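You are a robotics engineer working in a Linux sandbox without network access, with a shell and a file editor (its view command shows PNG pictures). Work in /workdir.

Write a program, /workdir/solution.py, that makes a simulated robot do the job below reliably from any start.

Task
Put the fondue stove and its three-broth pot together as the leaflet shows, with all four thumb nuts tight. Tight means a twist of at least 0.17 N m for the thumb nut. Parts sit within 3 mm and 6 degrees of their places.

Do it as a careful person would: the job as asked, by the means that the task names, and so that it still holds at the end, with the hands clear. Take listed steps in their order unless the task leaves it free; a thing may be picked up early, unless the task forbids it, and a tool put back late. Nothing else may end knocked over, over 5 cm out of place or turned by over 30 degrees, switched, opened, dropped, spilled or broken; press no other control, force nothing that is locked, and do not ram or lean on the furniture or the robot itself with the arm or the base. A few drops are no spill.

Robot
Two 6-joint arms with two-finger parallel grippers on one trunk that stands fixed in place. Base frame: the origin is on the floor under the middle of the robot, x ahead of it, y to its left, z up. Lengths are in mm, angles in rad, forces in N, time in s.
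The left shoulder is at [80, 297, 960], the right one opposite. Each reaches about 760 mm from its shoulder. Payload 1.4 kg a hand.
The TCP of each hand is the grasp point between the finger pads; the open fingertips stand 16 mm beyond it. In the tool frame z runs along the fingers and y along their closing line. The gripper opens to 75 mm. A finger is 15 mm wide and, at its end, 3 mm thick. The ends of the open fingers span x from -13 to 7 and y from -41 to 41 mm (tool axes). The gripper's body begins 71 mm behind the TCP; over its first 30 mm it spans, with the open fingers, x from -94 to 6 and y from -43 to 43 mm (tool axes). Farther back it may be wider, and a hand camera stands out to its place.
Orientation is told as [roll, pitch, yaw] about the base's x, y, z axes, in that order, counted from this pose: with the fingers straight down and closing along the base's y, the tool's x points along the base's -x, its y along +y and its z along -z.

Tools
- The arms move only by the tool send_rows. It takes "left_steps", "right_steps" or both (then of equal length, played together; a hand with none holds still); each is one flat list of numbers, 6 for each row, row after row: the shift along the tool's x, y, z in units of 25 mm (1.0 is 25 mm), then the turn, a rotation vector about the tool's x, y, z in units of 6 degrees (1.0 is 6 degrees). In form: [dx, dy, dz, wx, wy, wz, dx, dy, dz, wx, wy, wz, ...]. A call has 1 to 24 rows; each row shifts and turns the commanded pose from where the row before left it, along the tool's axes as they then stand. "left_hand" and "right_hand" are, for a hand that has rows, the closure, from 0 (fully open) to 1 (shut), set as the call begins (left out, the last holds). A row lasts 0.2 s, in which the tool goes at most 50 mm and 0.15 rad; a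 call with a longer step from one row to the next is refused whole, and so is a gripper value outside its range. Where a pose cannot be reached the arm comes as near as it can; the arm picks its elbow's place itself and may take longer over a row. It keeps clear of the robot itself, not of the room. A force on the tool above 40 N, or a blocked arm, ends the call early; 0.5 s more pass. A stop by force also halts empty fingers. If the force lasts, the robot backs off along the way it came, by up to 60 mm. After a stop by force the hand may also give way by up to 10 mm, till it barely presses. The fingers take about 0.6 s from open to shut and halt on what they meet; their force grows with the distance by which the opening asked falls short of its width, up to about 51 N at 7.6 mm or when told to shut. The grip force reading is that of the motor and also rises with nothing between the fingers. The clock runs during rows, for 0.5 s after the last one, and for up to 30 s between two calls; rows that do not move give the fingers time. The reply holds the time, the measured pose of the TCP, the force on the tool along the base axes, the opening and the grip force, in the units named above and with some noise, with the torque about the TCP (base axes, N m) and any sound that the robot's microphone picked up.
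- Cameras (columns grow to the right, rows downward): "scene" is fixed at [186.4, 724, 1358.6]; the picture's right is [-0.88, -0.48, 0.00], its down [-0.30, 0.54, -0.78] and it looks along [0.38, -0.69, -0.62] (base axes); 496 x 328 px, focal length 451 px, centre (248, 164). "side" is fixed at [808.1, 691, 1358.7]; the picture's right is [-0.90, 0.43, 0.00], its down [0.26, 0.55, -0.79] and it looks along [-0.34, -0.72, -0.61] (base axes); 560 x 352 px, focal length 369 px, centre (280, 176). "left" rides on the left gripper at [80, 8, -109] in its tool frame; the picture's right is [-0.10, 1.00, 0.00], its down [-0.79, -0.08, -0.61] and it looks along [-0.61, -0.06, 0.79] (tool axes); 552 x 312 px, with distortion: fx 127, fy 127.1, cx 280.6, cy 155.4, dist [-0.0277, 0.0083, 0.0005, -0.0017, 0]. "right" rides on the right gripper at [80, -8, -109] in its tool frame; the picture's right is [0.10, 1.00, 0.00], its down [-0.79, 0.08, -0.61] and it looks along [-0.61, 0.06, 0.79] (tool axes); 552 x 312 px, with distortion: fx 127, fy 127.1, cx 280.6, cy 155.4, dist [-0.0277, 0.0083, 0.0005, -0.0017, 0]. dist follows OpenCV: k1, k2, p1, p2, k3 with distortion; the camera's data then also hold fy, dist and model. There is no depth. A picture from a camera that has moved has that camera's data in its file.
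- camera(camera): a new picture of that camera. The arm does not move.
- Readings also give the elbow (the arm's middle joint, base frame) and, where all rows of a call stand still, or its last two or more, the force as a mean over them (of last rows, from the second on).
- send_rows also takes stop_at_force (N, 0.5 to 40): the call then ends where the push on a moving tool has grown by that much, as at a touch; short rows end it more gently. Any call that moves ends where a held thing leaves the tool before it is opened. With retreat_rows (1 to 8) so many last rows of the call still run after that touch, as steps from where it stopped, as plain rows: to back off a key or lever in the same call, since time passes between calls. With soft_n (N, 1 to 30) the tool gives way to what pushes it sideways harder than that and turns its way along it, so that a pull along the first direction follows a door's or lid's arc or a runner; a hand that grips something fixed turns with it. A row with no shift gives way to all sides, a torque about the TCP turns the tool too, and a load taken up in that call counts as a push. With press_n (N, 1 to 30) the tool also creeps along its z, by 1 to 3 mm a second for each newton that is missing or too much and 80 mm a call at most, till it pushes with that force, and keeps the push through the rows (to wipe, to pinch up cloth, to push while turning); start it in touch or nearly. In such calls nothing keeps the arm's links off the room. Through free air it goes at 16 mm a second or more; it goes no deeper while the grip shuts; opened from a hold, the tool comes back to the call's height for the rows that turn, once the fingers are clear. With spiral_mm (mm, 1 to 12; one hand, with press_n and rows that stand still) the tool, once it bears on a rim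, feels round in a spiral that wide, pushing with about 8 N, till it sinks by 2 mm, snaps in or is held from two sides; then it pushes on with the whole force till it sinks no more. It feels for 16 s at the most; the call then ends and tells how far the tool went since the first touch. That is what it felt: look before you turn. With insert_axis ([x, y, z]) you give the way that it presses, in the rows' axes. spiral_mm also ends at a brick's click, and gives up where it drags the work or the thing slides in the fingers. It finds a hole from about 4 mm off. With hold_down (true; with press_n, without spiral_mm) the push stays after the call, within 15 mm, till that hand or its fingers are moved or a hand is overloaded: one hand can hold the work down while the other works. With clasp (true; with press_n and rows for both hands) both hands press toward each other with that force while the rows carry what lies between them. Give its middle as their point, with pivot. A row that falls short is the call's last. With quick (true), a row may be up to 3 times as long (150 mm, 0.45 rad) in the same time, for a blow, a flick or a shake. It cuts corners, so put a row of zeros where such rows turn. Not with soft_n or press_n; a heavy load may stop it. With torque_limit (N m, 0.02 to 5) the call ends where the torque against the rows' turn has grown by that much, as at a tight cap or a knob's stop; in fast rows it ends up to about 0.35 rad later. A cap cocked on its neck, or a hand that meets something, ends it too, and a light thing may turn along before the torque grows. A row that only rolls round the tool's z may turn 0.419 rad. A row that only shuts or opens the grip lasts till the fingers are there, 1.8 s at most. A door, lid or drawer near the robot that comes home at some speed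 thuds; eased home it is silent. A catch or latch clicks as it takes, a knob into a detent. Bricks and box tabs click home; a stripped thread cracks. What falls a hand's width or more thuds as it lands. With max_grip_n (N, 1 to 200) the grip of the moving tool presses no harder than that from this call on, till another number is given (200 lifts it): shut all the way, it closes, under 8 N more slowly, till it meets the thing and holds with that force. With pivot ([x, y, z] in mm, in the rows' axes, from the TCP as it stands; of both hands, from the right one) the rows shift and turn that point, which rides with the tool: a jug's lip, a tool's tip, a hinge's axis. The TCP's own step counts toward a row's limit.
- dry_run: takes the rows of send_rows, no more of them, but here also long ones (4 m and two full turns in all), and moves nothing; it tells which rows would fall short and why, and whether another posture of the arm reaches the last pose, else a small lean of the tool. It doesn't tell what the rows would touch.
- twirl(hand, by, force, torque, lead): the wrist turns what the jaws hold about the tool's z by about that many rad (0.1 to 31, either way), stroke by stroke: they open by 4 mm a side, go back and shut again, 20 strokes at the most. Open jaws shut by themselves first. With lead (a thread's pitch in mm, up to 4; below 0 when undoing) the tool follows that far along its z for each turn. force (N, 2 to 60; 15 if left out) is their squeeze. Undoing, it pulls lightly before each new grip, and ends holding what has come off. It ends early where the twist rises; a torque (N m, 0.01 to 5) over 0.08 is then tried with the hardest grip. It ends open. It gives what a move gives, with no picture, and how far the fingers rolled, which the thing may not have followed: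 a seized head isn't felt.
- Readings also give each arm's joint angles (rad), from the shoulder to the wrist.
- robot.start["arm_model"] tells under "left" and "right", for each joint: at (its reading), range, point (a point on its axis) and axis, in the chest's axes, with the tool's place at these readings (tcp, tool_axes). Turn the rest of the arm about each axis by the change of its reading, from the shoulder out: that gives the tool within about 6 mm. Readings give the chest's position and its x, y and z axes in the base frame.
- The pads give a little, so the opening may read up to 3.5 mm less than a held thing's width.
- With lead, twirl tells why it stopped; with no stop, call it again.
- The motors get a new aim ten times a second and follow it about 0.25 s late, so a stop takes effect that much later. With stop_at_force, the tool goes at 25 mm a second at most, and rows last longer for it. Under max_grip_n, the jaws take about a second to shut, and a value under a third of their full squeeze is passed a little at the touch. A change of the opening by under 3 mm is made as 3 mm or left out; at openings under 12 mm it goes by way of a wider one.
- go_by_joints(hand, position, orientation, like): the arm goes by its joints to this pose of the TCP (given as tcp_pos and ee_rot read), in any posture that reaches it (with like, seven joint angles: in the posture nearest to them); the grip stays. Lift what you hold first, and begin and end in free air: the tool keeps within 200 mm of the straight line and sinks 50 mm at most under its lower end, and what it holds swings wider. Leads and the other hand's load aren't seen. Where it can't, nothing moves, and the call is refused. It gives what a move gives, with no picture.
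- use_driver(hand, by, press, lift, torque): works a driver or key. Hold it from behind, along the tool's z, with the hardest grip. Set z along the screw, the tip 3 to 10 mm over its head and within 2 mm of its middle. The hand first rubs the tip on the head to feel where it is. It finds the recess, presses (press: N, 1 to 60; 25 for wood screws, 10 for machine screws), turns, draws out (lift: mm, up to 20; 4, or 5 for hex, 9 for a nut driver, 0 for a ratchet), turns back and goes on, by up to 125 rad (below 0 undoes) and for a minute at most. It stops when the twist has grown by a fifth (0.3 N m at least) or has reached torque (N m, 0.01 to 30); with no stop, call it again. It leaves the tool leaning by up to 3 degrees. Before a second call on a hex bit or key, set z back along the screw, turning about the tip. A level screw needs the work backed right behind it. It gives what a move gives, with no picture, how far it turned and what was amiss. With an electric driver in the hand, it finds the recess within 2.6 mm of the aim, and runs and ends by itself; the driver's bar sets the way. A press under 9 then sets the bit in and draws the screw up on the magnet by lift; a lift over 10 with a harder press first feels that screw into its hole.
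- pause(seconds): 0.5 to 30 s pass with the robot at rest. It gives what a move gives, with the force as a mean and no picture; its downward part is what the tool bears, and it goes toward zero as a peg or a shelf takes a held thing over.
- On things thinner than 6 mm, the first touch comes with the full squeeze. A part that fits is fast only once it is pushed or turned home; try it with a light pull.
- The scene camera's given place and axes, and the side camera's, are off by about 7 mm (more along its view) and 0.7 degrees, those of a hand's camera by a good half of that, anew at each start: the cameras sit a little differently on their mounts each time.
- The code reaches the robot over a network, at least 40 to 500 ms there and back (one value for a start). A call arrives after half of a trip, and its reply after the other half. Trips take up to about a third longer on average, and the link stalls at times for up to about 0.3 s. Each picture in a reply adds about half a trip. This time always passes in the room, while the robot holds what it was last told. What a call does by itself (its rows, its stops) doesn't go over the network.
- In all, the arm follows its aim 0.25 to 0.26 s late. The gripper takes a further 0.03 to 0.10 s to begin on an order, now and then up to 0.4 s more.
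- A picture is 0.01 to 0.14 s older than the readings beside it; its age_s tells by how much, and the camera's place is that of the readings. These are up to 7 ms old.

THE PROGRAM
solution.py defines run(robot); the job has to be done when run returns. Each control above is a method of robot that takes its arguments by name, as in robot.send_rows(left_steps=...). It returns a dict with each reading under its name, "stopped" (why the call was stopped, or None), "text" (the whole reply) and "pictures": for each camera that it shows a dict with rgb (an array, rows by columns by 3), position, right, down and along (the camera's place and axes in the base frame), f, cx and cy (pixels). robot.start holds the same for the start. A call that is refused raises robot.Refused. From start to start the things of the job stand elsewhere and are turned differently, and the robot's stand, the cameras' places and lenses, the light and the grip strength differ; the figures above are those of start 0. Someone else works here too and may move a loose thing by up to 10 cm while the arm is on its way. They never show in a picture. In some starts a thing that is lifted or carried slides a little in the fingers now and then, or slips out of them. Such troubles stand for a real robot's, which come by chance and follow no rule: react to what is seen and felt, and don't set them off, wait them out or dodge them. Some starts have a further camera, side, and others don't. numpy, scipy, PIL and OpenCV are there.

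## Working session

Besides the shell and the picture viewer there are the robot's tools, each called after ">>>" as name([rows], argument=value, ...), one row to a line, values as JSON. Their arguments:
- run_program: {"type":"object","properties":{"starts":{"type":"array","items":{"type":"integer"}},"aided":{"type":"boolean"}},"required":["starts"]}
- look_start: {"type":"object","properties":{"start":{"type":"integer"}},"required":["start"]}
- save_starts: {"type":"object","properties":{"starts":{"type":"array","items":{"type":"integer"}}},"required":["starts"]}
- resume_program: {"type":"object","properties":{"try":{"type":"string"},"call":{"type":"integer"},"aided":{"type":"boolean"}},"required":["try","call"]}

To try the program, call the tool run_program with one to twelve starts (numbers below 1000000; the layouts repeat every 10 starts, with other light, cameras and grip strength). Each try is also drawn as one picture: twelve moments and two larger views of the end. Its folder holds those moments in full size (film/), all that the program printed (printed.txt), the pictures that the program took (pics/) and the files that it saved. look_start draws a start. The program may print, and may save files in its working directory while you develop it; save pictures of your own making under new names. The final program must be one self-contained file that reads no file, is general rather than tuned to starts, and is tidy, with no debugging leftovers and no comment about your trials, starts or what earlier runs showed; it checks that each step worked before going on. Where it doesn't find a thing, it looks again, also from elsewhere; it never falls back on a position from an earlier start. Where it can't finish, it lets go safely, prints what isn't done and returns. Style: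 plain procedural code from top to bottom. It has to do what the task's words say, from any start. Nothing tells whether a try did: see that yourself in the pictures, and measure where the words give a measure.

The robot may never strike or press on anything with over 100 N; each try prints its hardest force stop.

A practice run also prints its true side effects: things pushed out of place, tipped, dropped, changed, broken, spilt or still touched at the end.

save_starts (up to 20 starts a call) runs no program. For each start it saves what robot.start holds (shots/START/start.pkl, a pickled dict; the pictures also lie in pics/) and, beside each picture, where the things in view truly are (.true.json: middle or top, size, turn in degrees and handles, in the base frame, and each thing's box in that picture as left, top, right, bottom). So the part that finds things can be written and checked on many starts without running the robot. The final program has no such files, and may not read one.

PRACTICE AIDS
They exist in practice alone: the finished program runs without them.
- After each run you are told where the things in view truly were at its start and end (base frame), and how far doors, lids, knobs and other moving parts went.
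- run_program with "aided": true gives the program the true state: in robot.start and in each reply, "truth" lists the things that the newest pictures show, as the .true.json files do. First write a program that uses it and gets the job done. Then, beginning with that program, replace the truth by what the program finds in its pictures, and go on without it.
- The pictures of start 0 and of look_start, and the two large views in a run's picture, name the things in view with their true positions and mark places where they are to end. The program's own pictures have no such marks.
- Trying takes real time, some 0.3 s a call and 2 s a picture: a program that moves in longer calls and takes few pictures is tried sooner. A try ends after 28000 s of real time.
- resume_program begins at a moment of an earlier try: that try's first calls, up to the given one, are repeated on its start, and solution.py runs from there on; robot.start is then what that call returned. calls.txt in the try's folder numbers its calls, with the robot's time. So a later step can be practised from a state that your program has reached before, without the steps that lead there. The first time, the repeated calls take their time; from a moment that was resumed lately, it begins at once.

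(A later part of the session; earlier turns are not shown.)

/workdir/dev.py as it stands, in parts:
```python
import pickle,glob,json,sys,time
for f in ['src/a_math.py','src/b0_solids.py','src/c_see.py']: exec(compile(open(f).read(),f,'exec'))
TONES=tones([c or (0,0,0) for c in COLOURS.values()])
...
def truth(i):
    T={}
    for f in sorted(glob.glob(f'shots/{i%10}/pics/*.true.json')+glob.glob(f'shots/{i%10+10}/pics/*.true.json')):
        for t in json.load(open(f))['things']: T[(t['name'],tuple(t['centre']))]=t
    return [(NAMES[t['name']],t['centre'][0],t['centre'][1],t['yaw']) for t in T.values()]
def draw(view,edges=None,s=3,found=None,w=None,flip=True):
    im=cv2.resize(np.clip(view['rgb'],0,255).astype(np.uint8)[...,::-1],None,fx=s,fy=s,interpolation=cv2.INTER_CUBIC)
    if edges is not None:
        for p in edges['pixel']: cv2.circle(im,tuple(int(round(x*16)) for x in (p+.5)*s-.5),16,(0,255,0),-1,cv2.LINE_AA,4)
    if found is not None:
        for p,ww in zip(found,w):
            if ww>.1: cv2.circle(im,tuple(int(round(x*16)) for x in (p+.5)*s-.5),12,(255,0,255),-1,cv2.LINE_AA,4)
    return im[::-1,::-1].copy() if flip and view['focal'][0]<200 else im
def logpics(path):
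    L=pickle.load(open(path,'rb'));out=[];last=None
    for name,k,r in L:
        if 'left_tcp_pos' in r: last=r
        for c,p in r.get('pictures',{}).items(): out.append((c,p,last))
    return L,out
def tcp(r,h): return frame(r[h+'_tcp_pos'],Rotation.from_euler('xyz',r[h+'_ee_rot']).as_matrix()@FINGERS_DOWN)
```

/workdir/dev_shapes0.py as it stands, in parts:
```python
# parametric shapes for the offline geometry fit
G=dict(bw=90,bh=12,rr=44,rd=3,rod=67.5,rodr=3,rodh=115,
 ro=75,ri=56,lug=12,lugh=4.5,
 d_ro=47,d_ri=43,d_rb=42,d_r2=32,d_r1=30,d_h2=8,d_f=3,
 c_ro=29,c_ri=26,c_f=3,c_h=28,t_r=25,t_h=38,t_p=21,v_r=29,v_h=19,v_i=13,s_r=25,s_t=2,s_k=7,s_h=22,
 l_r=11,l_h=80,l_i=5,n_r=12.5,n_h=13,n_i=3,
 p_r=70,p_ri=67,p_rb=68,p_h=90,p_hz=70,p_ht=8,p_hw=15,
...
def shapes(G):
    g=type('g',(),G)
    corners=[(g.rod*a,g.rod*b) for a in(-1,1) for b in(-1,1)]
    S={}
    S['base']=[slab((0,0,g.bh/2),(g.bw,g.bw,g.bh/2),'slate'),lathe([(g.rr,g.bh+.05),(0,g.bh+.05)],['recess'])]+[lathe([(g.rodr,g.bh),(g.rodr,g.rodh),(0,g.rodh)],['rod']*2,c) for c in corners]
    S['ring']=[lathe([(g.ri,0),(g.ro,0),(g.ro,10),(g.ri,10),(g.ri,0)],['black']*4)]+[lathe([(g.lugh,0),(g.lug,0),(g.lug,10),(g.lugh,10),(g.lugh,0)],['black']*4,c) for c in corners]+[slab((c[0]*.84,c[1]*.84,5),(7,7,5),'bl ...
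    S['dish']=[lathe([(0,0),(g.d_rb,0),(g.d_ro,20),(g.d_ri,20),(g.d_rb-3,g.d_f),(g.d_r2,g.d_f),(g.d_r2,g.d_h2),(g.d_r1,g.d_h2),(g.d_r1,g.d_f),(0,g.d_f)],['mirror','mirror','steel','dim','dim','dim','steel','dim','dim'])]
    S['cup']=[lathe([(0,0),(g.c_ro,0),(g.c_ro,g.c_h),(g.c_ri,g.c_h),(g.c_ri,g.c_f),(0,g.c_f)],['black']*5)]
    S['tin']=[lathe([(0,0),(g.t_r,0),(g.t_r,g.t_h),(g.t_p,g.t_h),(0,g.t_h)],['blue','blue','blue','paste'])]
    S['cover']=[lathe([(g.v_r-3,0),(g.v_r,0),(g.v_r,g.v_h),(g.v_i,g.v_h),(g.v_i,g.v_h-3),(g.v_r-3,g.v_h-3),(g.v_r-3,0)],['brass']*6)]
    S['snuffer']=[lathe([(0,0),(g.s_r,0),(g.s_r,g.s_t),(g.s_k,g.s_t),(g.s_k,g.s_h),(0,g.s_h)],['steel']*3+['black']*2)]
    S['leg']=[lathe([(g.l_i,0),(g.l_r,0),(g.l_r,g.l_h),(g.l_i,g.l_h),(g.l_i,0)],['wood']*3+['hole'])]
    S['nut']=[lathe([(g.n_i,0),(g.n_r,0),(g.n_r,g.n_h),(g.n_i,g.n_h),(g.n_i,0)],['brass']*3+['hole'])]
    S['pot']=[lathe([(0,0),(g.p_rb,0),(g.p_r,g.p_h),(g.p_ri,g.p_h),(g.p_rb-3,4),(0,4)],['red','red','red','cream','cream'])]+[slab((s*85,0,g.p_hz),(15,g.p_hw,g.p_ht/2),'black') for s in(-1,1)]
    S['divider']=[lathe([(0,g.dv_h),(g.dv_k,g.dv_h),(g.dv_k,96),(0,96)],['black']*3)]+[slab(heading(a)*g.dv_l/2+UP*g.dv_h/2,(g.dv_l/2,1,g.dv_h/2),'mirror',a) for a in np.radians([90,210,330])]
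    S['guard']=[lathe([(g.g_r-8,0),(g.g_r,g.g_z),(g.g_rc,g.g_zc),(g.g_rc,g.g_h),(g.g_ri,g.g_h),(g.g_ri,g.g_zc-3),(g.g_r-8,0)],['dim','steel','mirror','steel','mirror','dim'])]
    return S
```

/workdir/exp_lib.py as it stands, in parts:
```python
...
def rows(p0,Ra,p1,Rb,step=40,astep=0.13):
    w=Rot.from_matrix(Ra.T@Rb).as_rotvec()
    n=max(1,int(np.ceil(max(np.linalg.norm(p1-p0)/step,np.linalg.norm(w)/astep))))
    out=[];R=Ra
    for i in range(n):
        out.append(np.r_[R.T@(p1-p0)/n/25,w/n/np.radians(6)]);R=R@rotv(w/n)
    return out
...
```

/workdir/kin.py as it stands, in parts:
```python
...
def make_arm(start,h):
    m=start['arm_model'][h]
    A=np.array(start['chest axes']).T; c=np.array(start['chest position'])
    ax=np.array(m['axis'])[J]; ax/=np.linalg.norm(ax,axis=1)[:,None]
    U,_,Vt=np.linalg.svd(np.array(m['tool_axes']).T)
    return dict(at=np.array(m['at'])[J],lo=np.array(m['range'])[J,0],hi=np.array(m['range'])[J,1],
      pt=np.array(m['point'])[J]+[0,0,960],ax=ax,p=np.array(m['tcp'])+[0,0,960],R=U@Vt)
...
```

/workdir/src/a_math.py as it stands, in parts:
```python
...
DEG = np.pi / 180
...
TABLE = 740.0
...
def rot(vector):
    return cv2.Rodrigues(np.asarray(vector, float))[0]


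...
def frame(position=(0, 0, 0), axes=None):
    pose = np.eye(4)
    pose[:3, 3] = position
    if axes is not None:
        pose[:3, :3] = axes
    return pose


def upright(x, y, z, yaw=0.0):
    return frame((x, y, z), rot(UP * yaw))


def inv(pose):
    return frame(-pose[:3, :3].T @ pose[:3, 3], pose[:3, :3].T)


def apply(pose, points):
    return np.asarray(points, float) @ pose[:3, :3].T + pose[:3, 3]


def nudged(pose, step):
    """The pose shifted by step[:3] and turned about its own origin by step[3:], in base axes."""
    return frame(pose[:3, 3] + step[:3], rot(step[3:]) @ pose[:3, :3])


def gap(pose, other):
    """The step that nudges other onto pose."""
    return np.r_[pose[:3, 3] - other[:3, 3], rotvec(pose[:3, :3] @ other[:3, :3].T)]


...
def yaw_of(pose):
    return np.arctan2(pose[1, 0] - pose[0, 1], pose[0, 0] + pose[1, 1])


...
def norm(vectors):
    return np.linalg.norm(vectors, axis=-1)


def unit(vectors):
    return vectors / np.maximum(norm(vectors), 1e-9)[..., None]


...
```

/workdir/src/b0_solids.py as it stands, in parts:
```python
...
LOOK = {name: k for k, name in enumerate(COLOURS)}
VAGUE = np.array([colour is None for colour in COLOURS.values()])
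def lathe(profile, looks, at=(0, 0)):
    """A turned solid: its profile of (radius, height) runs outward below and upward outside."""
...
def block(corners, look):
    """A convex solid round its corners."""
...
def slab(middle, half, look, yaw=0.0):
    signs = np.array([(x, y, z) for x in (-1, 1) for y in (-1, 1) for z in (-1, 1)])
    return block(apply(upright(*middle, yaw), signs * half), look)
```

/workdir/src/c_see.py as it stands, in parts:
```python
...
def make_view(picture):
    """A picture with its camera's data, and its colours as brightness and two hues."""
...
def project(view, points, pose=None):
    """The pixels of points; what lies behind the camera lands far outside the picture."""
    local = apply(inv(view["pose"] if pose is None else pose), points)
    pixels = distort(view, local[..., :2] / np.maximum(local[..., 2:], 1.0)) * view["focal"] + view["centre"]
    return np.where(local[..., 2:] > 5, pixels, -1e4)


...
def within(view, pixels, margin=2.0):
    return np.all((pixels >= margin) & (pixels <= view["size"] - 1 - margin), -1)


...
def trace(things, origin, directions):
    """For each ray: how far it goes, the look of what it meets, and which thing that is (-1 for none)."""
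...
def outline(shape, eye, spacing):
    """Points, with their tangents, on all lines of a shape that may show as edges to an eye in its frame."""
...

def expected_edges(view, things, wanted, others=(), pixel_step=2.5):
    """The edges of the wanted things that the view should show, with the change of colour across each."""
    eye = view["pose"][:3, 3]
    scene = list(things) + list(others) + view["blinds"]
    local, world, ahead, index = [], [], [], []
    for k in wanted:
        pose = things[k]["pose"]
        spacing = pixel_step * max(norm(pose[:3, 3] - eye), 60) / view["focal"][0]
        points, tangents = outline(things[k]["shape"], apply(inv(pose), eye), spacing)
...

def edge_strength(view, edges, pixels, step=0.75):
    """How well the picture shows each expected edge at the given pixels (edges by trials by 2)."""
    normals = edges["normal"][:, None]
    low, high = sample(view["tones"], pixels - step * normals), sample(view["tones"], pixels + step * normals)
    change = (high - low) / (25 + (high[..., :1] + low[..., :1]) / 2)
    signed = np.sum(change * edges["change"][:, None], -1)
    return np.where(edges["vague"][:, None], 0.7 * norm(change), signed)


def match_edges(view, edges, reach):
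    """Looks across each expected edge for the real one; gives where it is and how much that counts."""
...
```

View /workdir/v/a.png

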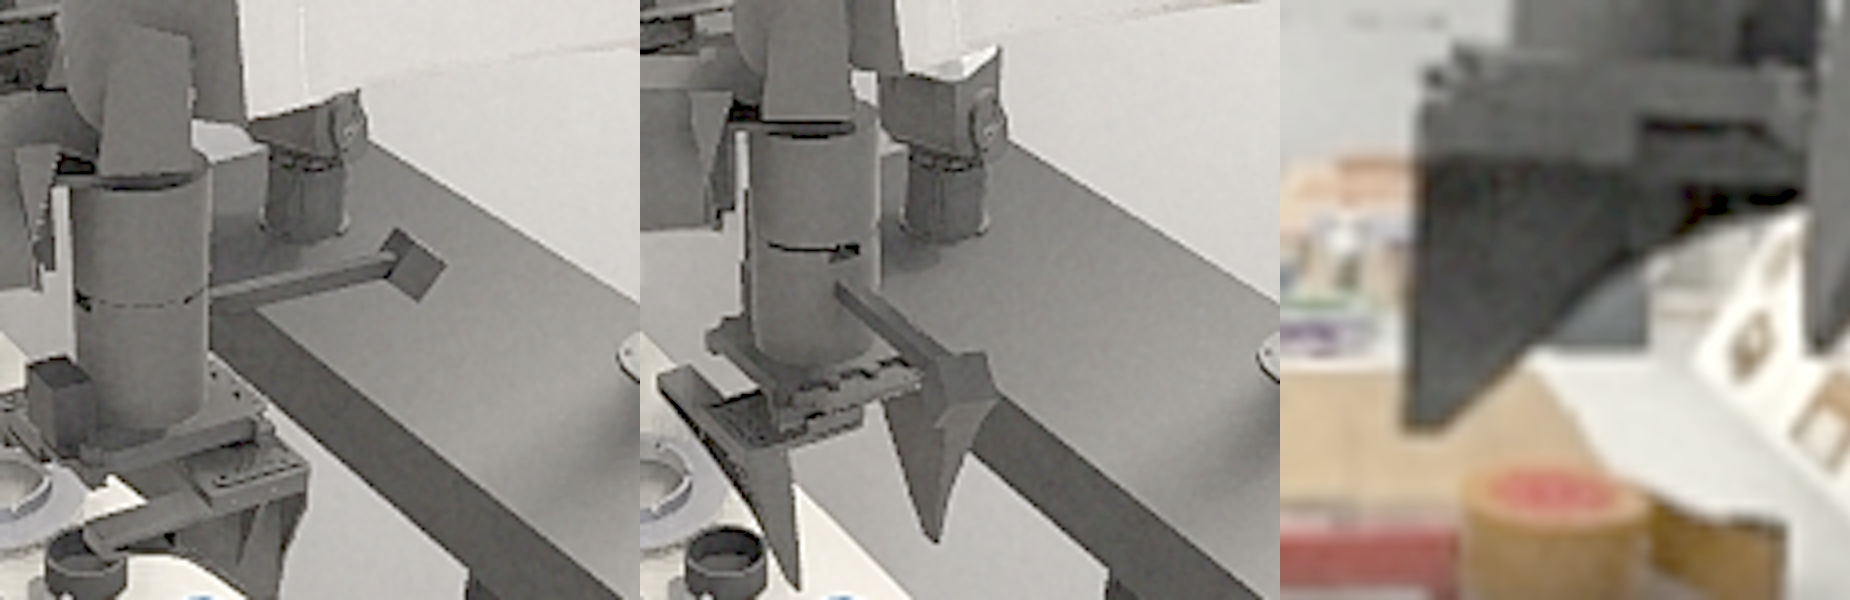

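```bash
cd /workdir; python3 - <<'E'
s=open('src/c_see.py').read()
a=s.index('def expected_edges');b=s.index('def edge_strength')
s=s[:a]+'''def expected_edges(view, things, wanted, pixel_step=2.5):
    """The edges of the wanted things that the view should show, with the change of colour across each."""
    eye, axis = view["pose"][:3, 3], view["pose"][:3, 2]
    local, world, ahead, index = [], [], [], []
    for k in wanted:
        pose = things[k]["pose"]
        spacing = pixel_step * max((pose[:3, 3] - eye) @ axis, 70) / view["focal"][0]
        points, tangents = outline(things[k]["shape"], apply(inv(pose), eye), spacing)
        local.append(points)
        world.append(apply(pose, points))
        ahead.append(tangents @ pose[:3, :3].T)
        index.append(np.full(len(points), k))
    local, world, ahead, index = map(np.concatenate, (local, world, ahead, index))
    pixels = project(view, world)
    keep = within(view, pixels, 4)
    local, world, ahead, index, pixels = (a[keep] for a in (local, world, ahead, index, pixels))
    along = unit(project(view, world + 0.01 * ahead) - pixels)
    across = unit(np.cross(world - eye, ahead))
    normals = np.stack([-along[:, 1], along[:, 0]], 1)
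    scale = np.sum((project(view, world + 0.01 * across) - pixels) * normals, 1) / 0.01
    scale = np.where(np.abs(scale) < 1e-3, 1e-3, scale)
    offsets = np.array([-1.8, -0.01, 0.01, 1.8]) / scale[:, None]
    directions = unit((world - eye)[:, None] + offsets[..., None] * across[:, None])
    depth, look, owner = (a.reshape(-1, 4) for a in
                          trace(list(things) + view["blinds"], eye, directions.reshape(-1, 3)))
    behind = depth[:, 1:3] - norm(world - eye)[:, None]
    visible = (behind.min(1) > -3) & np.any((behind < 3) & (owner[:, 1:3] == index[:, None]), 1)
    visible &= (look[:, 1] != look[:, 2]) & np.all(look != LOOK["blind"], 1)
    change = TONES[look[:, 2]] - TONES[look[:, 1]]
    vague = VAGUE[look[:, 1]] | VAGUE[look[:, 2]]
    visible &= vague | (norm(change) > 15)
    edges = {"local": local, "world": world, "thing": index, "pixel": pixels, "normal": normals,
             "change": unit(change), "vague": vague, "looks": look[:, 1:3],
             "clear": (look[:, 0] == look[:, 1]) & (look[:, 2] == look[:, 3])}
    return {key: value[visible] for key, value in edges.items()}


'''+s[b:]
open('src/c_see.py','w').write(s)
E
cat > devba.py <<'E'
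from scipy.spatial import cKDTree
def hand_blind(w,grow=4):
    g=grow;S=[]
    for s in(-1,1):
        f=lambda pts:[(x,s*(w/2+y),z) for x,y,z in pts]
        S.append(block(f([(7+g,-g,16+g),(1-g,-g,16+g),(7+g,2+g,16+g),(1-g,2+g,16+g),(7+g,-g,-60),(-80,-g,-60),(7+g,25+g,-60),(-80,10+g,-60),(-42-g,-g,-27+g)]),'blind'))
    S.append(slab((-43,0,-66),(50+g,max(w/2+25,43)+g,6+g),'blind'))
    S.append(slab((-44,0,-86),(50+g,43+g,15),'blind'))
    S.append(slab((-43,0,-150),(30+g,30+g,50),'blind'))
    return S
def jac(v,e):
    P=e['world'];g=np.stack([np.sum((project(v,P+0.01*np.eye(3)[i])-e['pixel'])*e['normal'],1)/0.01 for i in range(3)],1)
    return g
def coarse(v,things,wanted,span=5,step=1.0):
    e=expected_edges(v,things,wanted,5)
    m=e['clear']&~e['vague'];e={k:x[m] for k,x in e.items()}
    best=(-1,None);a=np.arange(-span,span+.1,step)*DEG
    for x in a:
        ws=np.array([(x,y,z) for y in a for z in a])
        px=np.stack([project(v,e['world'],nudged(v['pose'],np.r_[0,0,0,w])) for w in ws],1)
        sc=np.clip(edge_strength(v,e,px,2.0),0,.4).sum(0);k=sc.argmax()
        if sc[k]>best[0]: best=(sc[k],ws[k])
    v['pose']=nudged(v['pose'],np.r_[0,0,0,best[1]])
def ba(views,things,G,gfree,reaches,shapes=None,tsig=None,verbose=True):
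    nv,nt=len(views),len(things);N=6*nv+6*nt+len(gfree)
    for t in things: t.setdefault('prior',t['pose'].copy())
    G0=dict(G)
    for reach in reaches:
        S=shapes(G)
        for t in things: t['shape']=S[t['kind']]
        dS=[shapes({**G,k:G[k]+1e-4}) for k in gfree]
        A=np.zeros((N,N));b=np.zeros(N);st=[]
        for i,v in enumerate(views):
            wanted=[k for k,t in enumerate(things) if t.get('use',True)]
            e=expected_edges(v,things,wanted)
            if len(e['pixel'])==0: continue
            f,w=match_edges(v,e,reach);g=jac(v,e)
            r=np.sum((f-e['pixel'])*e['normal'],1)
            v['e'],v['f'],v['w'],v['r']=e,f,w,r
            J=np.zeros((len(r),N))
            J[:,6*i:6*i+6]=-np.c_[g,np.cross(e['world']-v['pose'][:3,3],g)]
            eye=v['pose'][:3,3]
            for k,t in enumerate(things):
                m=e['thing']==k
                if not m.any(): continue
                J[m,6*nv+6*k:6*nv+6*k+6]=np.c_[g[m],np.cross(e['world'][m]-t['pose'][:3,3],g[m])]
                if gfree:
                    sp=2.5*max((t['pose'][:3,3]-eye)@v['pose'][:3,2],70)/v['focal'][0];o=apply(inv(t['pose']),eye)
                    p0=outline(t['shape'],o,sp)[0];idx=cKDTree(p0).query(e['local'][m])[1]
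                    for j,Sj in enumerate(dS):
                        if t['kind'] not in OWN.get(gfree[j],[t['kind']]): continue
                        p1=outline(Sj[t['kind']],o,sp)[0]
                        if len(p1)!=len(p0): continue
                        d=(p1[idx]-p0[idx])/1e-4;d[norm(d)>20]=0
                        J[m,6*nv+6*nt+j]=np.sum(d@t['pose'][:3,:3].T*g[m],1)
            ww=w/(1+(r/(0.25*reach))**2)/0.7**2
            A+=J.T@(J*ww[:,None]);b+=J.T@(ww*r);st.append(np.sum(w*np.minimum(abs(r),1.5))/w.sum())
        sig=[];dev=[]
        for v in views: sig+=[15]*3+[4*DEG]*3;dev.append(gap(v['told'],v['pose']))
        for t in things: sig+=t.get('sig',[.3,.3,.01,1e-4,1e-4,.3*DEG]);dev.append(gap(t['prior'],t['pose']))
        sig+=[2.]*len(gfree);dev.append(np.zeros(len(gfree)))
        W=1/np.array(sig)**2;d=np.linalg.solve(A+np.diag(W),b+W*np.concatenate(dev))
        for i,v in enumerate(views): v['pose']=nudged(v['pose'],d[6*i:6*i+6])
        for k,t in enumerate(things): t['pose']=nudged(t['pose'],d[6*nv+6*k:6*nv+6*k+6])
        for j,k in enumerate(gfree): G[k]+=d[6*nv+6*nt+j]
        if verbose: print(reach,np.mean(st).round(3),end='; ')
    sd=np.sqrt(np.diag(np.linalg.inv(A+np.diag(W))))[6*nv+6*nt:]
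    if gfree: print('\n',{k:(round(float(G[k]),2),round(float(s),2)) for k,s in zip(gfree,sd)})
def owners(G,shapes):
    S=shapes(G);O={}
    for k in G:
        S1=shapes({**G,k:G[k]+1e-3});O[k]=[]
        for n in S:
            a,b=(outline(x[n],np.array([200,30,200.]),5)[0] for x in(S,S1))
            if a.shape!=b.shape or abs(a-b).max()>1e-7: O[k].append(n)
    return O
E
cat > t1.py <<'E'
exec(open('dev.py').read());exec(open('dev_shapes0.py').read());exec(open('devba.py').read())
S=shapes(G);OWN=owners(G,shapes)
L,pics=logpics('runs/004_start6/log.pkl')
things=[dict(kind=k,shape=S[k],pose=upright(x,y,TABLE,a*DEG)) for k,x,y,a in truth(6)]
things.append(dict(kind='base',shape=S['base'],pose=upright(498,-56,TABLE,0),sig=[10,10,.01,1e-4,1e-4,5*DEG]))
views=[]
for i in list(range(17,35))+[37,38,39,11,1,35,36]:
    c,p,r=pics[i];v=make_view(p);v['c']=c;v['r0']=r;v['i']=i
    if c in('left','right'): v['blinds']=[dict(shape=hand_blind(r[c+'_gripper_width']),pose=tcp(r,c))]
    coarse(v,things,range(len(things)),4,1)
    views.append(v)
ba(views,things,G,[],[6,6,5,4,4,3],shapes)
fr=[k for k in G if k not in('l_h','p_h')]
ba(views,things,G,fr,[4,4,3,3,3,2,2,2,2],shapes)
for v in views:
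    d=gap(v['pose'],v['told']);print(v['i'],v['c'],d[:3],d[3:]/DEG,(v['w']*np.minimum(abs(v['r']),1.5)).sum()/v['w'].sum())
print(things[-1]['pose'][:3,3],yaw_of(things[-1]['pose'])/DEG)
pickle.dump((views,things,G),open('v/ba1.pkl','wb'))
ims=[draw(v,v['e'],1.6) for v in views if v['i'] in(17,22,27,30,24,39)]
cv2.imwrite('v/m.png',np.vstack([np.hstack(ims[k:k+2]) for k in(0,2,4)]))
E
time python3 t1.py
```

```text
6 1.039; 6 0.895; 5 0.812; 4 0.762; 4 0.737; 3 0.699; 4 0.71; 4 0.515; 3 0.456; 3 0.439; 3 0.428; 2 0.405; 2 0.399; 2 0.393; 2 0.391; 
 {'bw': (87.31, 0.06), 'bh': (16.59, 0.11), 'rr': (44.0, 2.0), 'rd': (3.0, 2.0), 'rod': (66.98, 0.05), 'rodr': (2.77, 0.04), 'rodh': (117.42, 0.2), 'ro': (74.87, 0.07), 'ri': (57.81, 0.07), 'lug': (11.25, 0.07), 'lugh': (3.5, 0.91), 'd_ro': (43.76, 0.12), 'd_ri': (43.77, 0.12), 'd_rb': (43.03, 0.27), 'd_r2': (34.04, 0.1), 'd_r1': (30.17, 0.1), 'd_h2': (10.6, 0.18), 'd_f': (3.0, 2.0), 'c_ro': (28.8, 0.06), 'c_ri': (26.0, 2.0), 'c_f': (3.0, 2.0), 'c_h': (26.07, 0.21), 't_r': (24.05, 0.05), 't_h': (36.93, 0.13), 't_p': (21.13, 0.06), 'v_r': (27.88, 0.1), 'v_h': (17.43, 0.26), 'v_i': (12.39, 0.21), 's_r': (25.08, 0.16), 's_t': (6.78, 0.22), 's_k': (6.97, 0.1), 's_h': (19.8, 0.29), 'l_r': (10.22, 0.03), 'l_i': (3.08, 0.06), 'n_r': (11.31, 0.08), 'n_h': (11.87, 0.2), 'n_i': (2.46, 0.12), 'p_r': (70.03, 0.09), 'p_ri': (67.76, 0.08), 'p_rb': (62.4, 0.13), 'p_hz': (69.09, 0.13), 'p_ht': (9.37, 0.23), 'p_hw': (15.0, 0.09), 'dv_h': (74.86, 0.79), 'dv_k': (4.34, 0.31), 'dv_l': (62.66, 0.58), 'g_r': (74.88, 0.12), 'g_z': (2.3, 0.22), 'g_ri': (45.61, 0.18), 'g_rc': (45.42, 0.13), 'g_zc': (8.17, 0.36), 'g_h': (21.62, 0.32)}
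17 right [ 3.58 -5.4   5.14] [ 0.23  1.35 -0.77] 0.37067963024737155
18 right [ 6.06 -6.17  6.2 ] [-0.12  1.44 -0.48] 0.34569072563958025
19 right [ 6.09 -4.78  6.26] [-0.78  1.7  -0.4 ] 0.29191207605499264
20 right [ 7.03 -5.98  5.95] [-0.98  1.95 -0.4 ] 0.3651712863070935
21 right [ 4.61 -5.95  4.69] [-0.97  1.88 -0.04] 0.39323837130063294
22 right [ 3.99 -7.88  7.07] [ 0.07  2.33 -0.26] 0.37664572634564414
23 right [ 8.29 -1.13  4.15] [-1.22  1.25 -0.47] 0.36095516975796876
24 right [ 1.01 -4.76  6.42] [ 0.01  1.51 -0.89] 0.47163625124074215
25 right [ 3.86 -6.51  5.13] [ 1.51  1.26 -0.3 ] 0.397288346101158
26 left [4.28 2.33 2.29] [ 0.68  1.01 -2.55] 0.4733659814079799
27 left [5.42 1.74 1.87] [ 0.95  0.88 -2.42] 0.420435044044471
28 left [5.49 0.8  2.57] [ 1.84  0.92 -2.27] 0.4076244887579768
29 left [ 4.47  1.35 -0.81] [ 2.59  0.16 -2.11] 0.4304757696621994
30 left [4.43 2.49 1.68] [ 2.33  1.   -1.68] 0.5058241100380295
31 left [3.22 0.02 0.91] [ 2.52  1.03 -1.47] 0.459947222105766
32 left [ 3.46 -0.09  3.21] [ 1.81  1.76 -1.39] 0.3654118033062209
33 left [ 5.77 -0.92  1.82] [ 0.66  1.2  -2.43] 0.44744220471952345
34 left [ 0.31  4.09 -2.38] [ 1.46  0.52 -2.3 ] 0.33069584513669636
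37 right [ 5.66 -5.25  5.49] [-0.78  1.63 -0.26] 0.3435497616988399
38 right [ 5.11 -4.15  5.29] [-0.69  1.63 -0.12] 0.3619666788999291
39 right [ 6.89 -5.28  4.2 ] [-0.71  1.08 -0.25] 0.3947267873547105
11 left [ 6.03 -5.28  3.28] [ 2.4   0.82 -2.23] 0.3779051189735606
1 right [ 5.17 -5.89  2.59] [-0.98  1.21 -0.51] 0.3621284981312862
35 scene [1.85 6.9  2.16] [-0.18  0.05  0.61] 0.3517581039853483
36 side [-1.65 -2.35  3.66] [-0.12 -0.15 -0.25] 0.3706568887682738
[500.87 -50.54 740.  ] -0.07546509323813394
real	0m27.734s
user	0m46.741s
sys	0m0.486s
```

View /workdir/v/m.png

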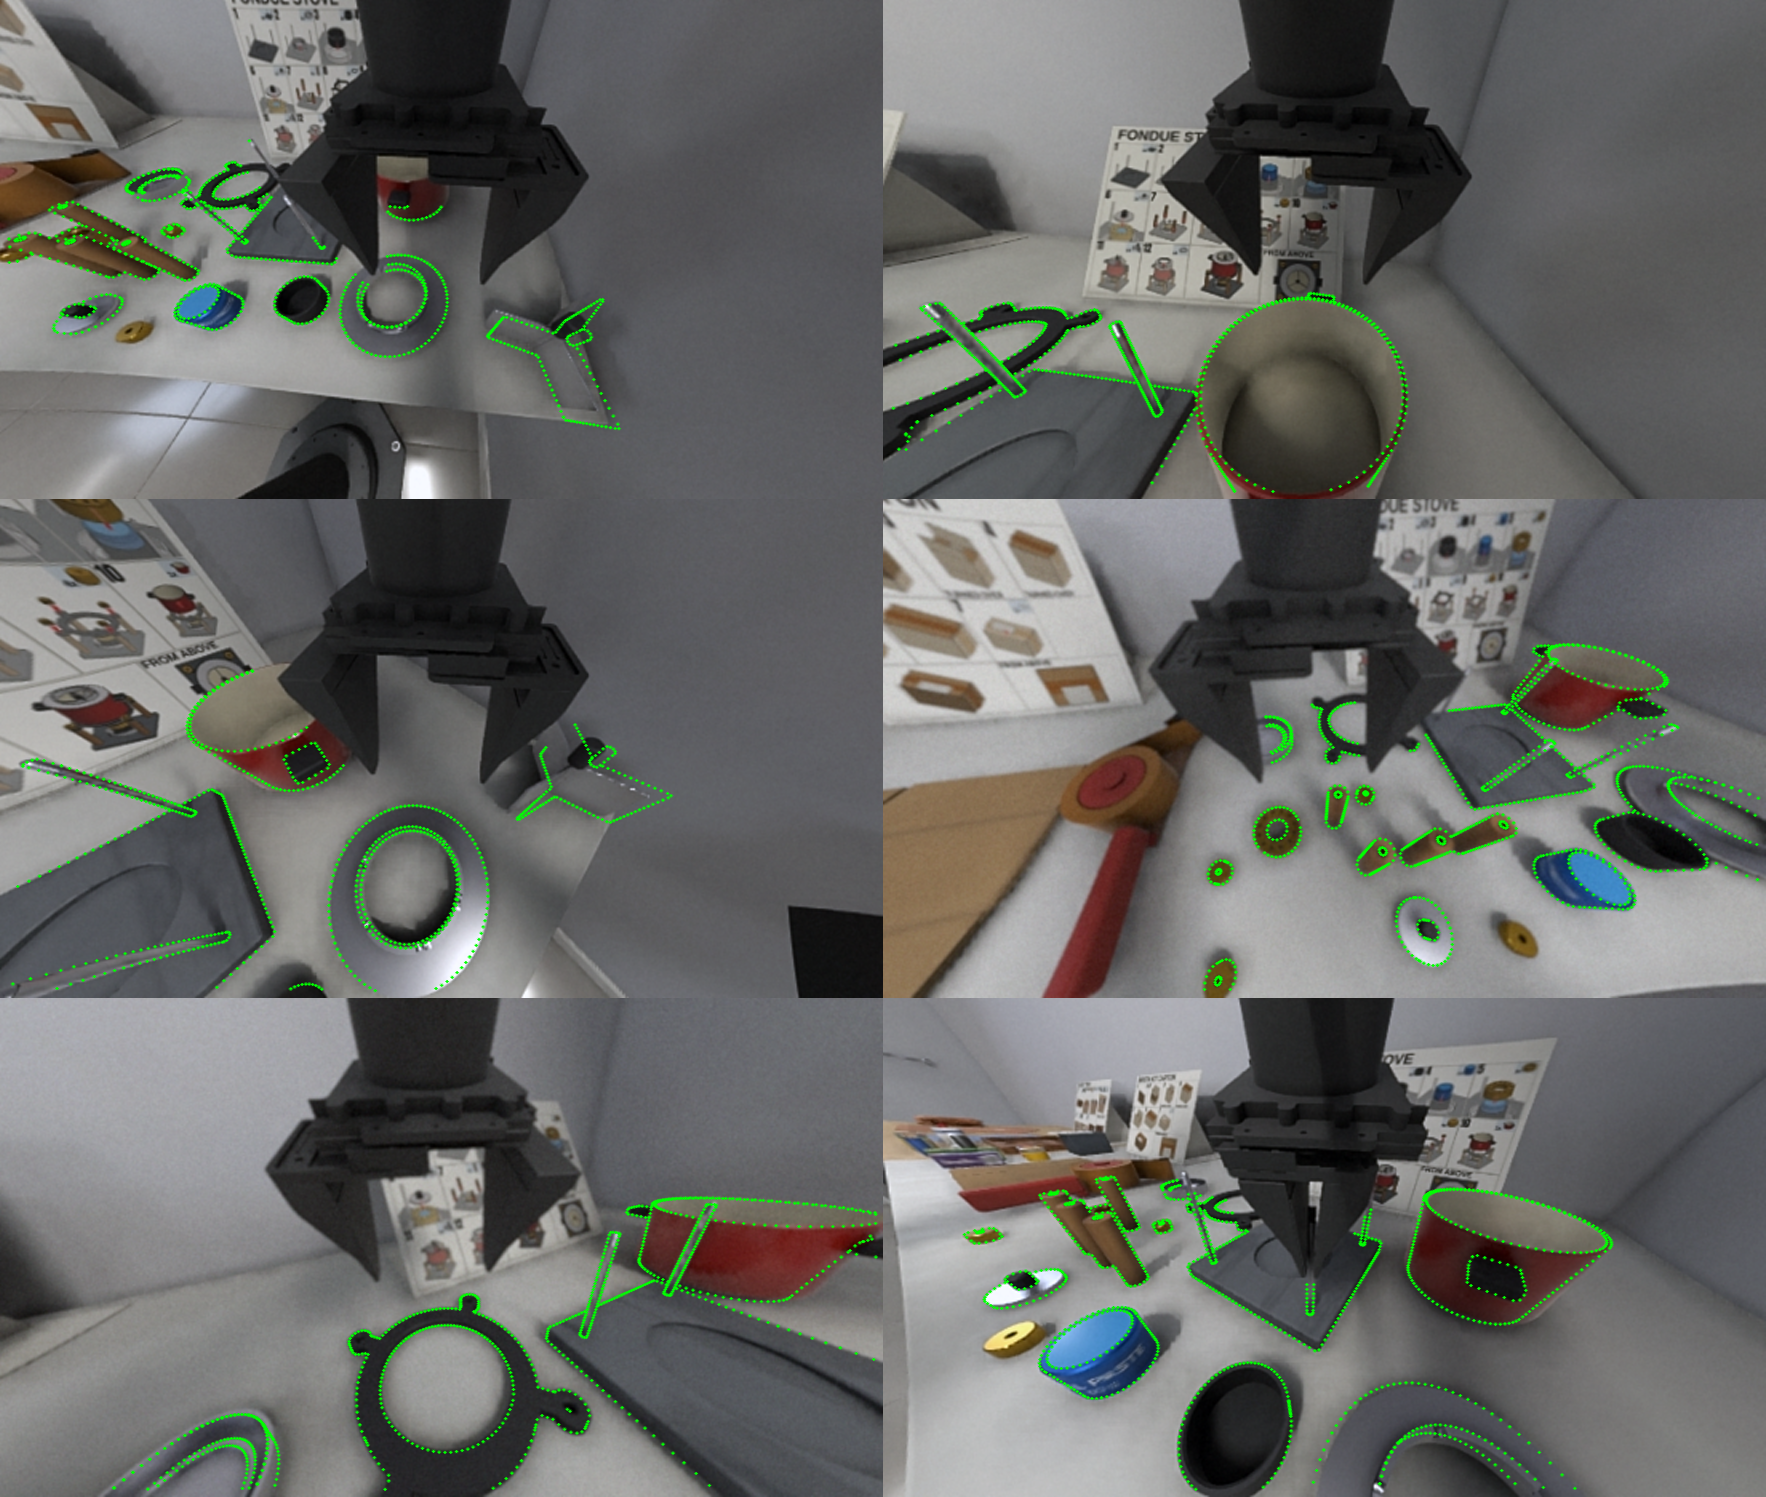

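```bash
cd /workdir; python3 - <<'E'
s=open('src/c_see.py').read()
s=s.replace('''    change = (high - low) / (25 + (high[..., :1] + low[..., :1]) / 2)
''','''    change = (high - low) / (25 + (high[..., :1] + low[..., :1]).mean(1, keepdims=True) / 2)
''')
open('src/c_see.py','w').write(s)
s=open('dev_shapes0.py').read()
s=s.replace("bw=90,bh=12","bw=87.5,bh=16").replace("rod=67.5","rod=67").replace("rodh=115","rodh=118").replace("ri=56","ri=58").replace("p_rb=68","p_rb=64")
s=s.replace("""S['base']=[slab((0,0,g.bh/2),(g.bw,g.bw,g.bh/2),'slate'),lathe([(g.rr,g.bh+.05),(0,g.bh+.05)],['recess'])]""","""S['base']=[slab((0,0,g.bh/2),(g.bw,g.bw,g.bh/2),'slate'),lathe([(g.rr,g.bh+.05),(0,g.bh+.05)],['recess'])]""")
open('dev_shapes0.py','w').write(s)
s=open('t1.py').read()
s=s.replace("things.append(dict(kind='base'","""for t in things:
    if t['kind']=='divider': t['pose']=t['pose']@frame((0,-16.5,0));t['sig']=[3,3,.01,1e-4,1e-4,.3*DEG]
things.append(dict(kind='base'""").replace("498,-56","501,-50.5")
open('t1.py','w').write(s)
E
python3 t1.py | head -2
cat > t3.py <<'E'
exec(open('dev.py').read());import kin
L,pics=logpics('runs/004_start6/log.pkl');st=L[0][2]
views,things,G=pickle.load(open('v/ba1.pkl','rb'))
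print([t['pose'][:3,3] for t in things if t['kind']=='divider'])
for h in('left','right'):
    a=kin.make_arm(st,h);rows=[];ys=[]
    for v in views:
        if v['c']!=h: continue
        q=np.array(v['r0'][h+'_joint angles'])[kin.J]
        p,R,Jm,P=kin.fk(a,q,True);c=v['told'][:3,3]
        Jc=Jm.copy();Jc[:3]+=np.cross(Jm[3:].T,c-p).T
        M=np.zeros((6,6));M[:3,:3]=R;M[3:,3:]=R
        # gravity lever arms
        m=[(P[1]+P[2])/2,(P[2]+P[3])/2,P[4],(P[5]+p)/2];ms=[1.2,1.0,.7,.8];first=[1,2,4,5]
        tau=np.array([sum(mm*np.cross(x-P[j],[0,0,-9.81e-3])@Jm[3:,j] for x,mm,f in zip(m,ms,first) if f>=j) for j in range(6)])
        rows.append(np.c_[Jc,M,Jc*tau]);ys.append(gap(v['pose'],v['told']))
    A=np.array(rows);y=np.array(ys);W=np.array([1,1,1,300,300,300.])
    for use,name in((12,'offsets'),(18,'+sag')):
        sig=np.r_[[.05]*6,[4]*3,[.01]*3,[.01]*6][:use]
        AA=(A[:,:,:use]*W[:,None]).reshape(-1,use);yy=(y*W).ravel()
        x=np.linalg.solve(AA.T@AA+np.diag(1/sig**2),AA.T@yy)
        res=y-A[:,:,:use]@x;res[:,3:]/=DEG
        print(h,name,x[:6]/DEG,x[6:9],x[9:12]/DEG,x[12:]/DEG,'rms',res.std(0))
    print(res)
E
python3 t3.py
```

```text
6 0.979; 6 0.705; 5 0.594; 4 0.535; 4 0.518; 3 0.489; 4 0.5; 4 0.39; 3 0.354; 3 0.348; 3 0.344; 2 0.316; 2 0.31; 2 0.308; 2 0.306; 
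 {'bw': (87.42, 0.06), 'bh': (16.89, 0.1), 'rr': (44.0, 2.0), 'rd': (3.0, 2.0), 'rod': (66.92, 0.05), 'rodr': (2.89, 0.03), 'rodh': (117.42, 0.2), 'ro': (75.51, 0.07), 'ri': (57.11, 0.07), 'lug': (11.91, 0.06), 'lugh': (3.69, 0.84), 'd_ro': (43.84, 0.09), 'd_ri': (43.84, 0.09), 'd_rb': (43.33, 0.27), 'd_r2': (33.81, 0.08), 'd_r1': (30.2, 0.09), 'd_h2': (10.41, 0.14), 'd_f': (3.0, 2.0), 'c_ro': (28.87, 0.06), 'c_ri': (26.0, 2.0), 'c_f': (3.0, 2.0), 'c_h': (27.19, 0.19), 't_r': (24.3, 0.05), 't_h': (37.25, 0.12), 't_p': (20.92, 0.06), 'v_r': (28.32, 0.09), 'v_h': (18.16, 0.25), 'v_i': (13.75, 0.18), 's_r': (25.2, 0.16), 's_t': (6.83, 0.21), 's_k': (7.5, 0.09), 's_h': (20.22, 0.29), 'l_r': (10.53, 0.03), 'l_i': (3.71, 0.06), 'n_r': (11.77, 0.07), 'n_h': (12.08, 0.19), 'n_i': (2.79, 0.13), 'p_r': (70.05, 0.09), 'p_ri': (67.56, 0.07), 'p_rb': (62.77, 0.13), 'p_hz': (69.1, 0.12), 'p_ht': (10.06, 0.22), 'p_hw': (15.16, 0.09), 'dv_h': (65.95, 0.41), 'dv_k': (8.64, 0.1), 'dv_l': (64.79, 0.34), 'g_r': (72.84, 0.13), 'g_z': (8.41, 0.24), 'g_ri': (43.24, 0.1), 'g_rc': (47.0, 0.14), 'g_zc': (9.09, 0.26), 'g_h': (21.37, 0.28)}
[array([ 319.47, -431.81,  740.  ])]
left offsets [ 0.41  0.9  -1.48  1.84  1.66 -1.88] [-3.88 -1.33  1.33] [0.65 0.18 0.1 ] [] rms [1.24 1.3  0.82 0.22 0.23 0.16]
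left +sag [ 0.41  0.34 -0.34  1.87  1.66 -1.88] [-3.92 -1.31  2.07] [0.66 0.09 0.1 ] [ 0.    0.05 -0.25  0.43 -0.15  0.  ] rms [1.23 1.3  0.86 0.21 0.13 0.16]
[[-1.81 -1.54 -0.66 -0.24 -0.13 -0.03]
 [ 0.09 -0.9   0.61 -0.15 -0.18  0.04]
 [ 0.03  0.15  0.39  0.19  0.1  -0.02]
 [ 2.    0.73 -1.56  0.37 -0.08 -0.24]
 [ 0.96  1.76  0.37  0.15  0.    0.05]
 [ 0.13 -0.14  0.05  0.09 -0.07 -0.22]
 [ 0.01 -1.19  1.62 -0.11  0.07  0.25]
 [ 0.43 -3.24  0.9  -0.26 -0.28 -0.01]
 [-0.65 -0.25 -0.01  0.15  0.15  0.15]
 [ 2.82  0.11 -0.73  0.29  0.1   0.23]]
right offsets [-0.5   0.73 -1.43  2.12 -0.06 -0.3 ] [-5.48 -3.04 -1.12] [-0.04  0.39  0.11] [] rms [0.99 1.35 0.76 0.25 0.27 0.15]
right +sag [-0.51  0.05 -0.45  2.16 -0.15 -0.31] [-5.47 -3.   -0.31] [0.05 0.36 0.11] [ 0.    0.07 -0.21  0.38  0.11  0.02] rms [0.95 1.35 0.82 0.27 0.2  0.15]
[[ 0.12 -0.21 -0.33  0.07  0.03 -0.26]
 [ 0.72  0.28  0.79 -0.07 -0.23 -0.14]
 [ 0.42 -0.1   0.47 -0.2   0.1  -0.02]
 [ 1.88 -0.36  0.83 -0.17  0.18 -0.04]
 [ 0.63  1.   -0.01 -0.17  0.14  0.25]
 [ 1.45  0.1   1.39  0.25  0.2   0.12]
 [ 1.7  -1.1  -0.32 -0.24 -0.19 -0.1 ]
 [-0.22  2.36  0.93 -0.17 -0.06 -0.19]
 [ 1.29  3.25  0.35  0.68 -0.23  0.03]
 [-0.94 -1.48  0.07 -0.03 -0.01  0.09]
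 [-1.51 -0.48 -0.02  0.08 -0.01  0.23]
 [ 0.42 -1.65 -1.51  0.08 -0.55  0.11]
 [ 0.23 -0.07 -1.39 -0.46  0.01 -0.07]]
```

```bash
cd /workdir
cat > t4.py <<'E'
exec(open('dev.py').read());import kin
for path in ('runs/003_start8/log.pkl','runs/004_start6/log.pkl'):
    L=pickle.load(open(path,'rb'));st=L[0][2]
    for h in('left','right'):
        a=kin.make_arm(st,h);C=tcp(st,h);qp=np.array(st[h+'_joint angles'])[kin.J];out=[]
        for name,k,r in L[1:]:
            if name!='send_rows' or h+'_steps' not in k: continue
            for row in np.reshape(k[h+'_steps'],(-1,6)): C=C@frame(row[:3]*25,rot(row[3:]*6*DEG))
            q=np.array(r[h+'_joint angles'])[kin.J];qc,e=kin.ik(a,C[:3,3],C[:3,:3],q)
            M=tcp(r,h);qm,e=kin.ik(a,M[:3,3],M[:3,:3],q)
            out.append(np.r_[(qc-q)/DEG,(q-qp)/DEG,np.hypot(M[0,3]-60,abs(M[1,3])-300)]);qp=q
        out=np.array(out)
        print(path,h)
        for j in range(6):
            print('  j',j,'+',np.round(out[out[:,6+j]>1,j],2),'-',np.round(out[out[:,6+j]<-1,j],2))
E
python3 t4.py
python3 - <<'E'
import cv2,numpy as np,pickle
ims=[]
for i in range(10):
    best=None
    for j in (i,i+10):
      s=pickle.load(open(f'shots/{j}/start.pkl','rb'))
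      for c in('scene','side'):
        p=s['pictures'][c]
        X,Y=np.meshgrid(np.arange(1000,200,-2.5),np.arange(550,-650,-2.5),indexing='ij')
        d=np.stack([X,Y,0*X+750],-1)-p['position'];z=d@p['along']
        im=cv2.remap(p['rgb'][...,::-1].copy(),np.float32(d@p['right']/z*p['f']+p['cx']-.5),np.float32(d@p['down']/z*p['f']+p['cy']-.5),cv2.INTER_CUBIC)
        sc=im[100:260,100:400].mean(2);sc=(sc>0.6*np.percentile(sc,85)).mean()+0.3*np.abs(p['along'][2])
        if best is None or sc>best[0]: best=(sc,im)
    im=best[1]
    for x in range(300,1000,100): cv2.putText(im,str(x),(0,int((1000-x)/2.5)+3),0,.3,(0,255,255))
    for y in range(-600,550,200): cv2.putText(im,str(y),(int((550-y)/2.5)-6,8),0,.3,(0,255,255))
    cv2.putText(im,str(i),(450,310),0,.7,(0,255,0))
    ims.append(im)
ims+=[0*im]*2
cv2.imwrite('v/m.png',np.vstack([np.hstack(ims[k:k+4]) for k in(0,4,8)]))
E
```

```text
runs/003_start8/log.pkl left
  j 0 + [-0.05  0.05] - [-0.38 -0.05]
  j 1 + [0.09 0.81] - [-0.05 -0.31]
  j 2 + [-0.05  0.17  0.01] - [ 0.01 -0.89]
  j 3 + [1.06 2.47] - [-1.71 -1.74]
  j 4 + [0.64 0.63] - [-1.13 -0.45]
  j 5 + [0.19] - [-1.86]
runs/003_start8/log.pkl right
  j 0 + [-0.1   0.12  0.1 ] - [-0.23 -0.05 -0.28]
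  j 1 + [0.36 0.63 0.46 0.14] - [-0.25 -0.48 -0.2 ]
  j 2 + [-0.45 -0.26  0.31 -0.42] - [-0.43 -0.86 -0.52 -0.01]
  j 3 + [0.95 1.75 1.72] - [ 0.2  -1.24 -1.17 -1.98 -2.59]
  j 4 + [0.71 0.54 0.32] - [-0.54 -0.48]
  j 5 + [-0.81  0.63] - [-1.96 -0.47 -1.26]
runs/004_start6/log.pkl left
  j 0 + [ 0.06  0.02  0.12  0.08 -0.01 -0.05 -0.03  0.   -0.1 ] - [-0.09  0.05  0.05  0.13 -0.05  0.05 -0.18 -0.3 ]
  j 1 + [ 0.66 -0.21 -0.08  0.25  0.47  0.54 -0.43  0.26] - [-0.11 -0.26 -0.12 -0.35 -0.09  0.09 -0.37 -0.37 -0.07]
  j 2 + [ 0.13 -0.02  0.18  0.18  0.45  0.16  0.3   0.25 -0.28] - [-0.04 -0.63  0.13 -0.23 -0.51 -0.63  0.97]
  j 3 + [ 0.92  0.   -0.23  0.93  0.43  0.21  0.72] - [-0.35 -0.23 -0.25 -0.52 -0.14 -0.03 -0.87 -1.04]
  j 4 + [0.71 0.46] - [-0.59 -0.65 -0.58]
  j 5 + [0.48 0.54 0.71 1.1  0.57 0.58 0.41 0.74] - [-0.88 -0.71 -1.01 -0.5  -0.39 -0.46 -1.23]
runs/004_start6/log.pkl right
  j 0 + [-0.05 -0.05 -0.02 -0.03  0.05 -0.   -0.22] - [-0.23 -0.11 -0.17  0.04 -0.13 -0.27 -0.45]
  j 1 + [ 0.15  0.02  0.02 -0.14  0.2   0.38  0.27  0.48  0.37] - [-0.22  0.18  0.49  0.12 -0.18 -0.14 -0.28]
  j 2 + [ 0.07  0.06 -0.42 -0.36  0.08 -0.02 -0.02  0.5   0.19  0.49] - [ 0.06  0.4  -0.06  0.18  0.02 -0.12 -0.13  0.19]
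  j 3 + [ 0.71  0.76  0.63 -2.08  0.28  0.15  0.43] - [-0.49 -0.46 -0.39 -0.77 -0.16 -0.97  0.74 -0.44 -0.39 -0.88  0.99  1.94  3.13  3.82]
  j 4 + [0.19 0.42 0.34 0.47] - [-0.85 -0.53 -0.18  1.02  2.07  1.67]
  j 5 + [ 0.59  0.75  0.78  1.   -0.92] - [-0.73 -1.   -0.69 -0.61 -0.65 -1.29  0.57]
```

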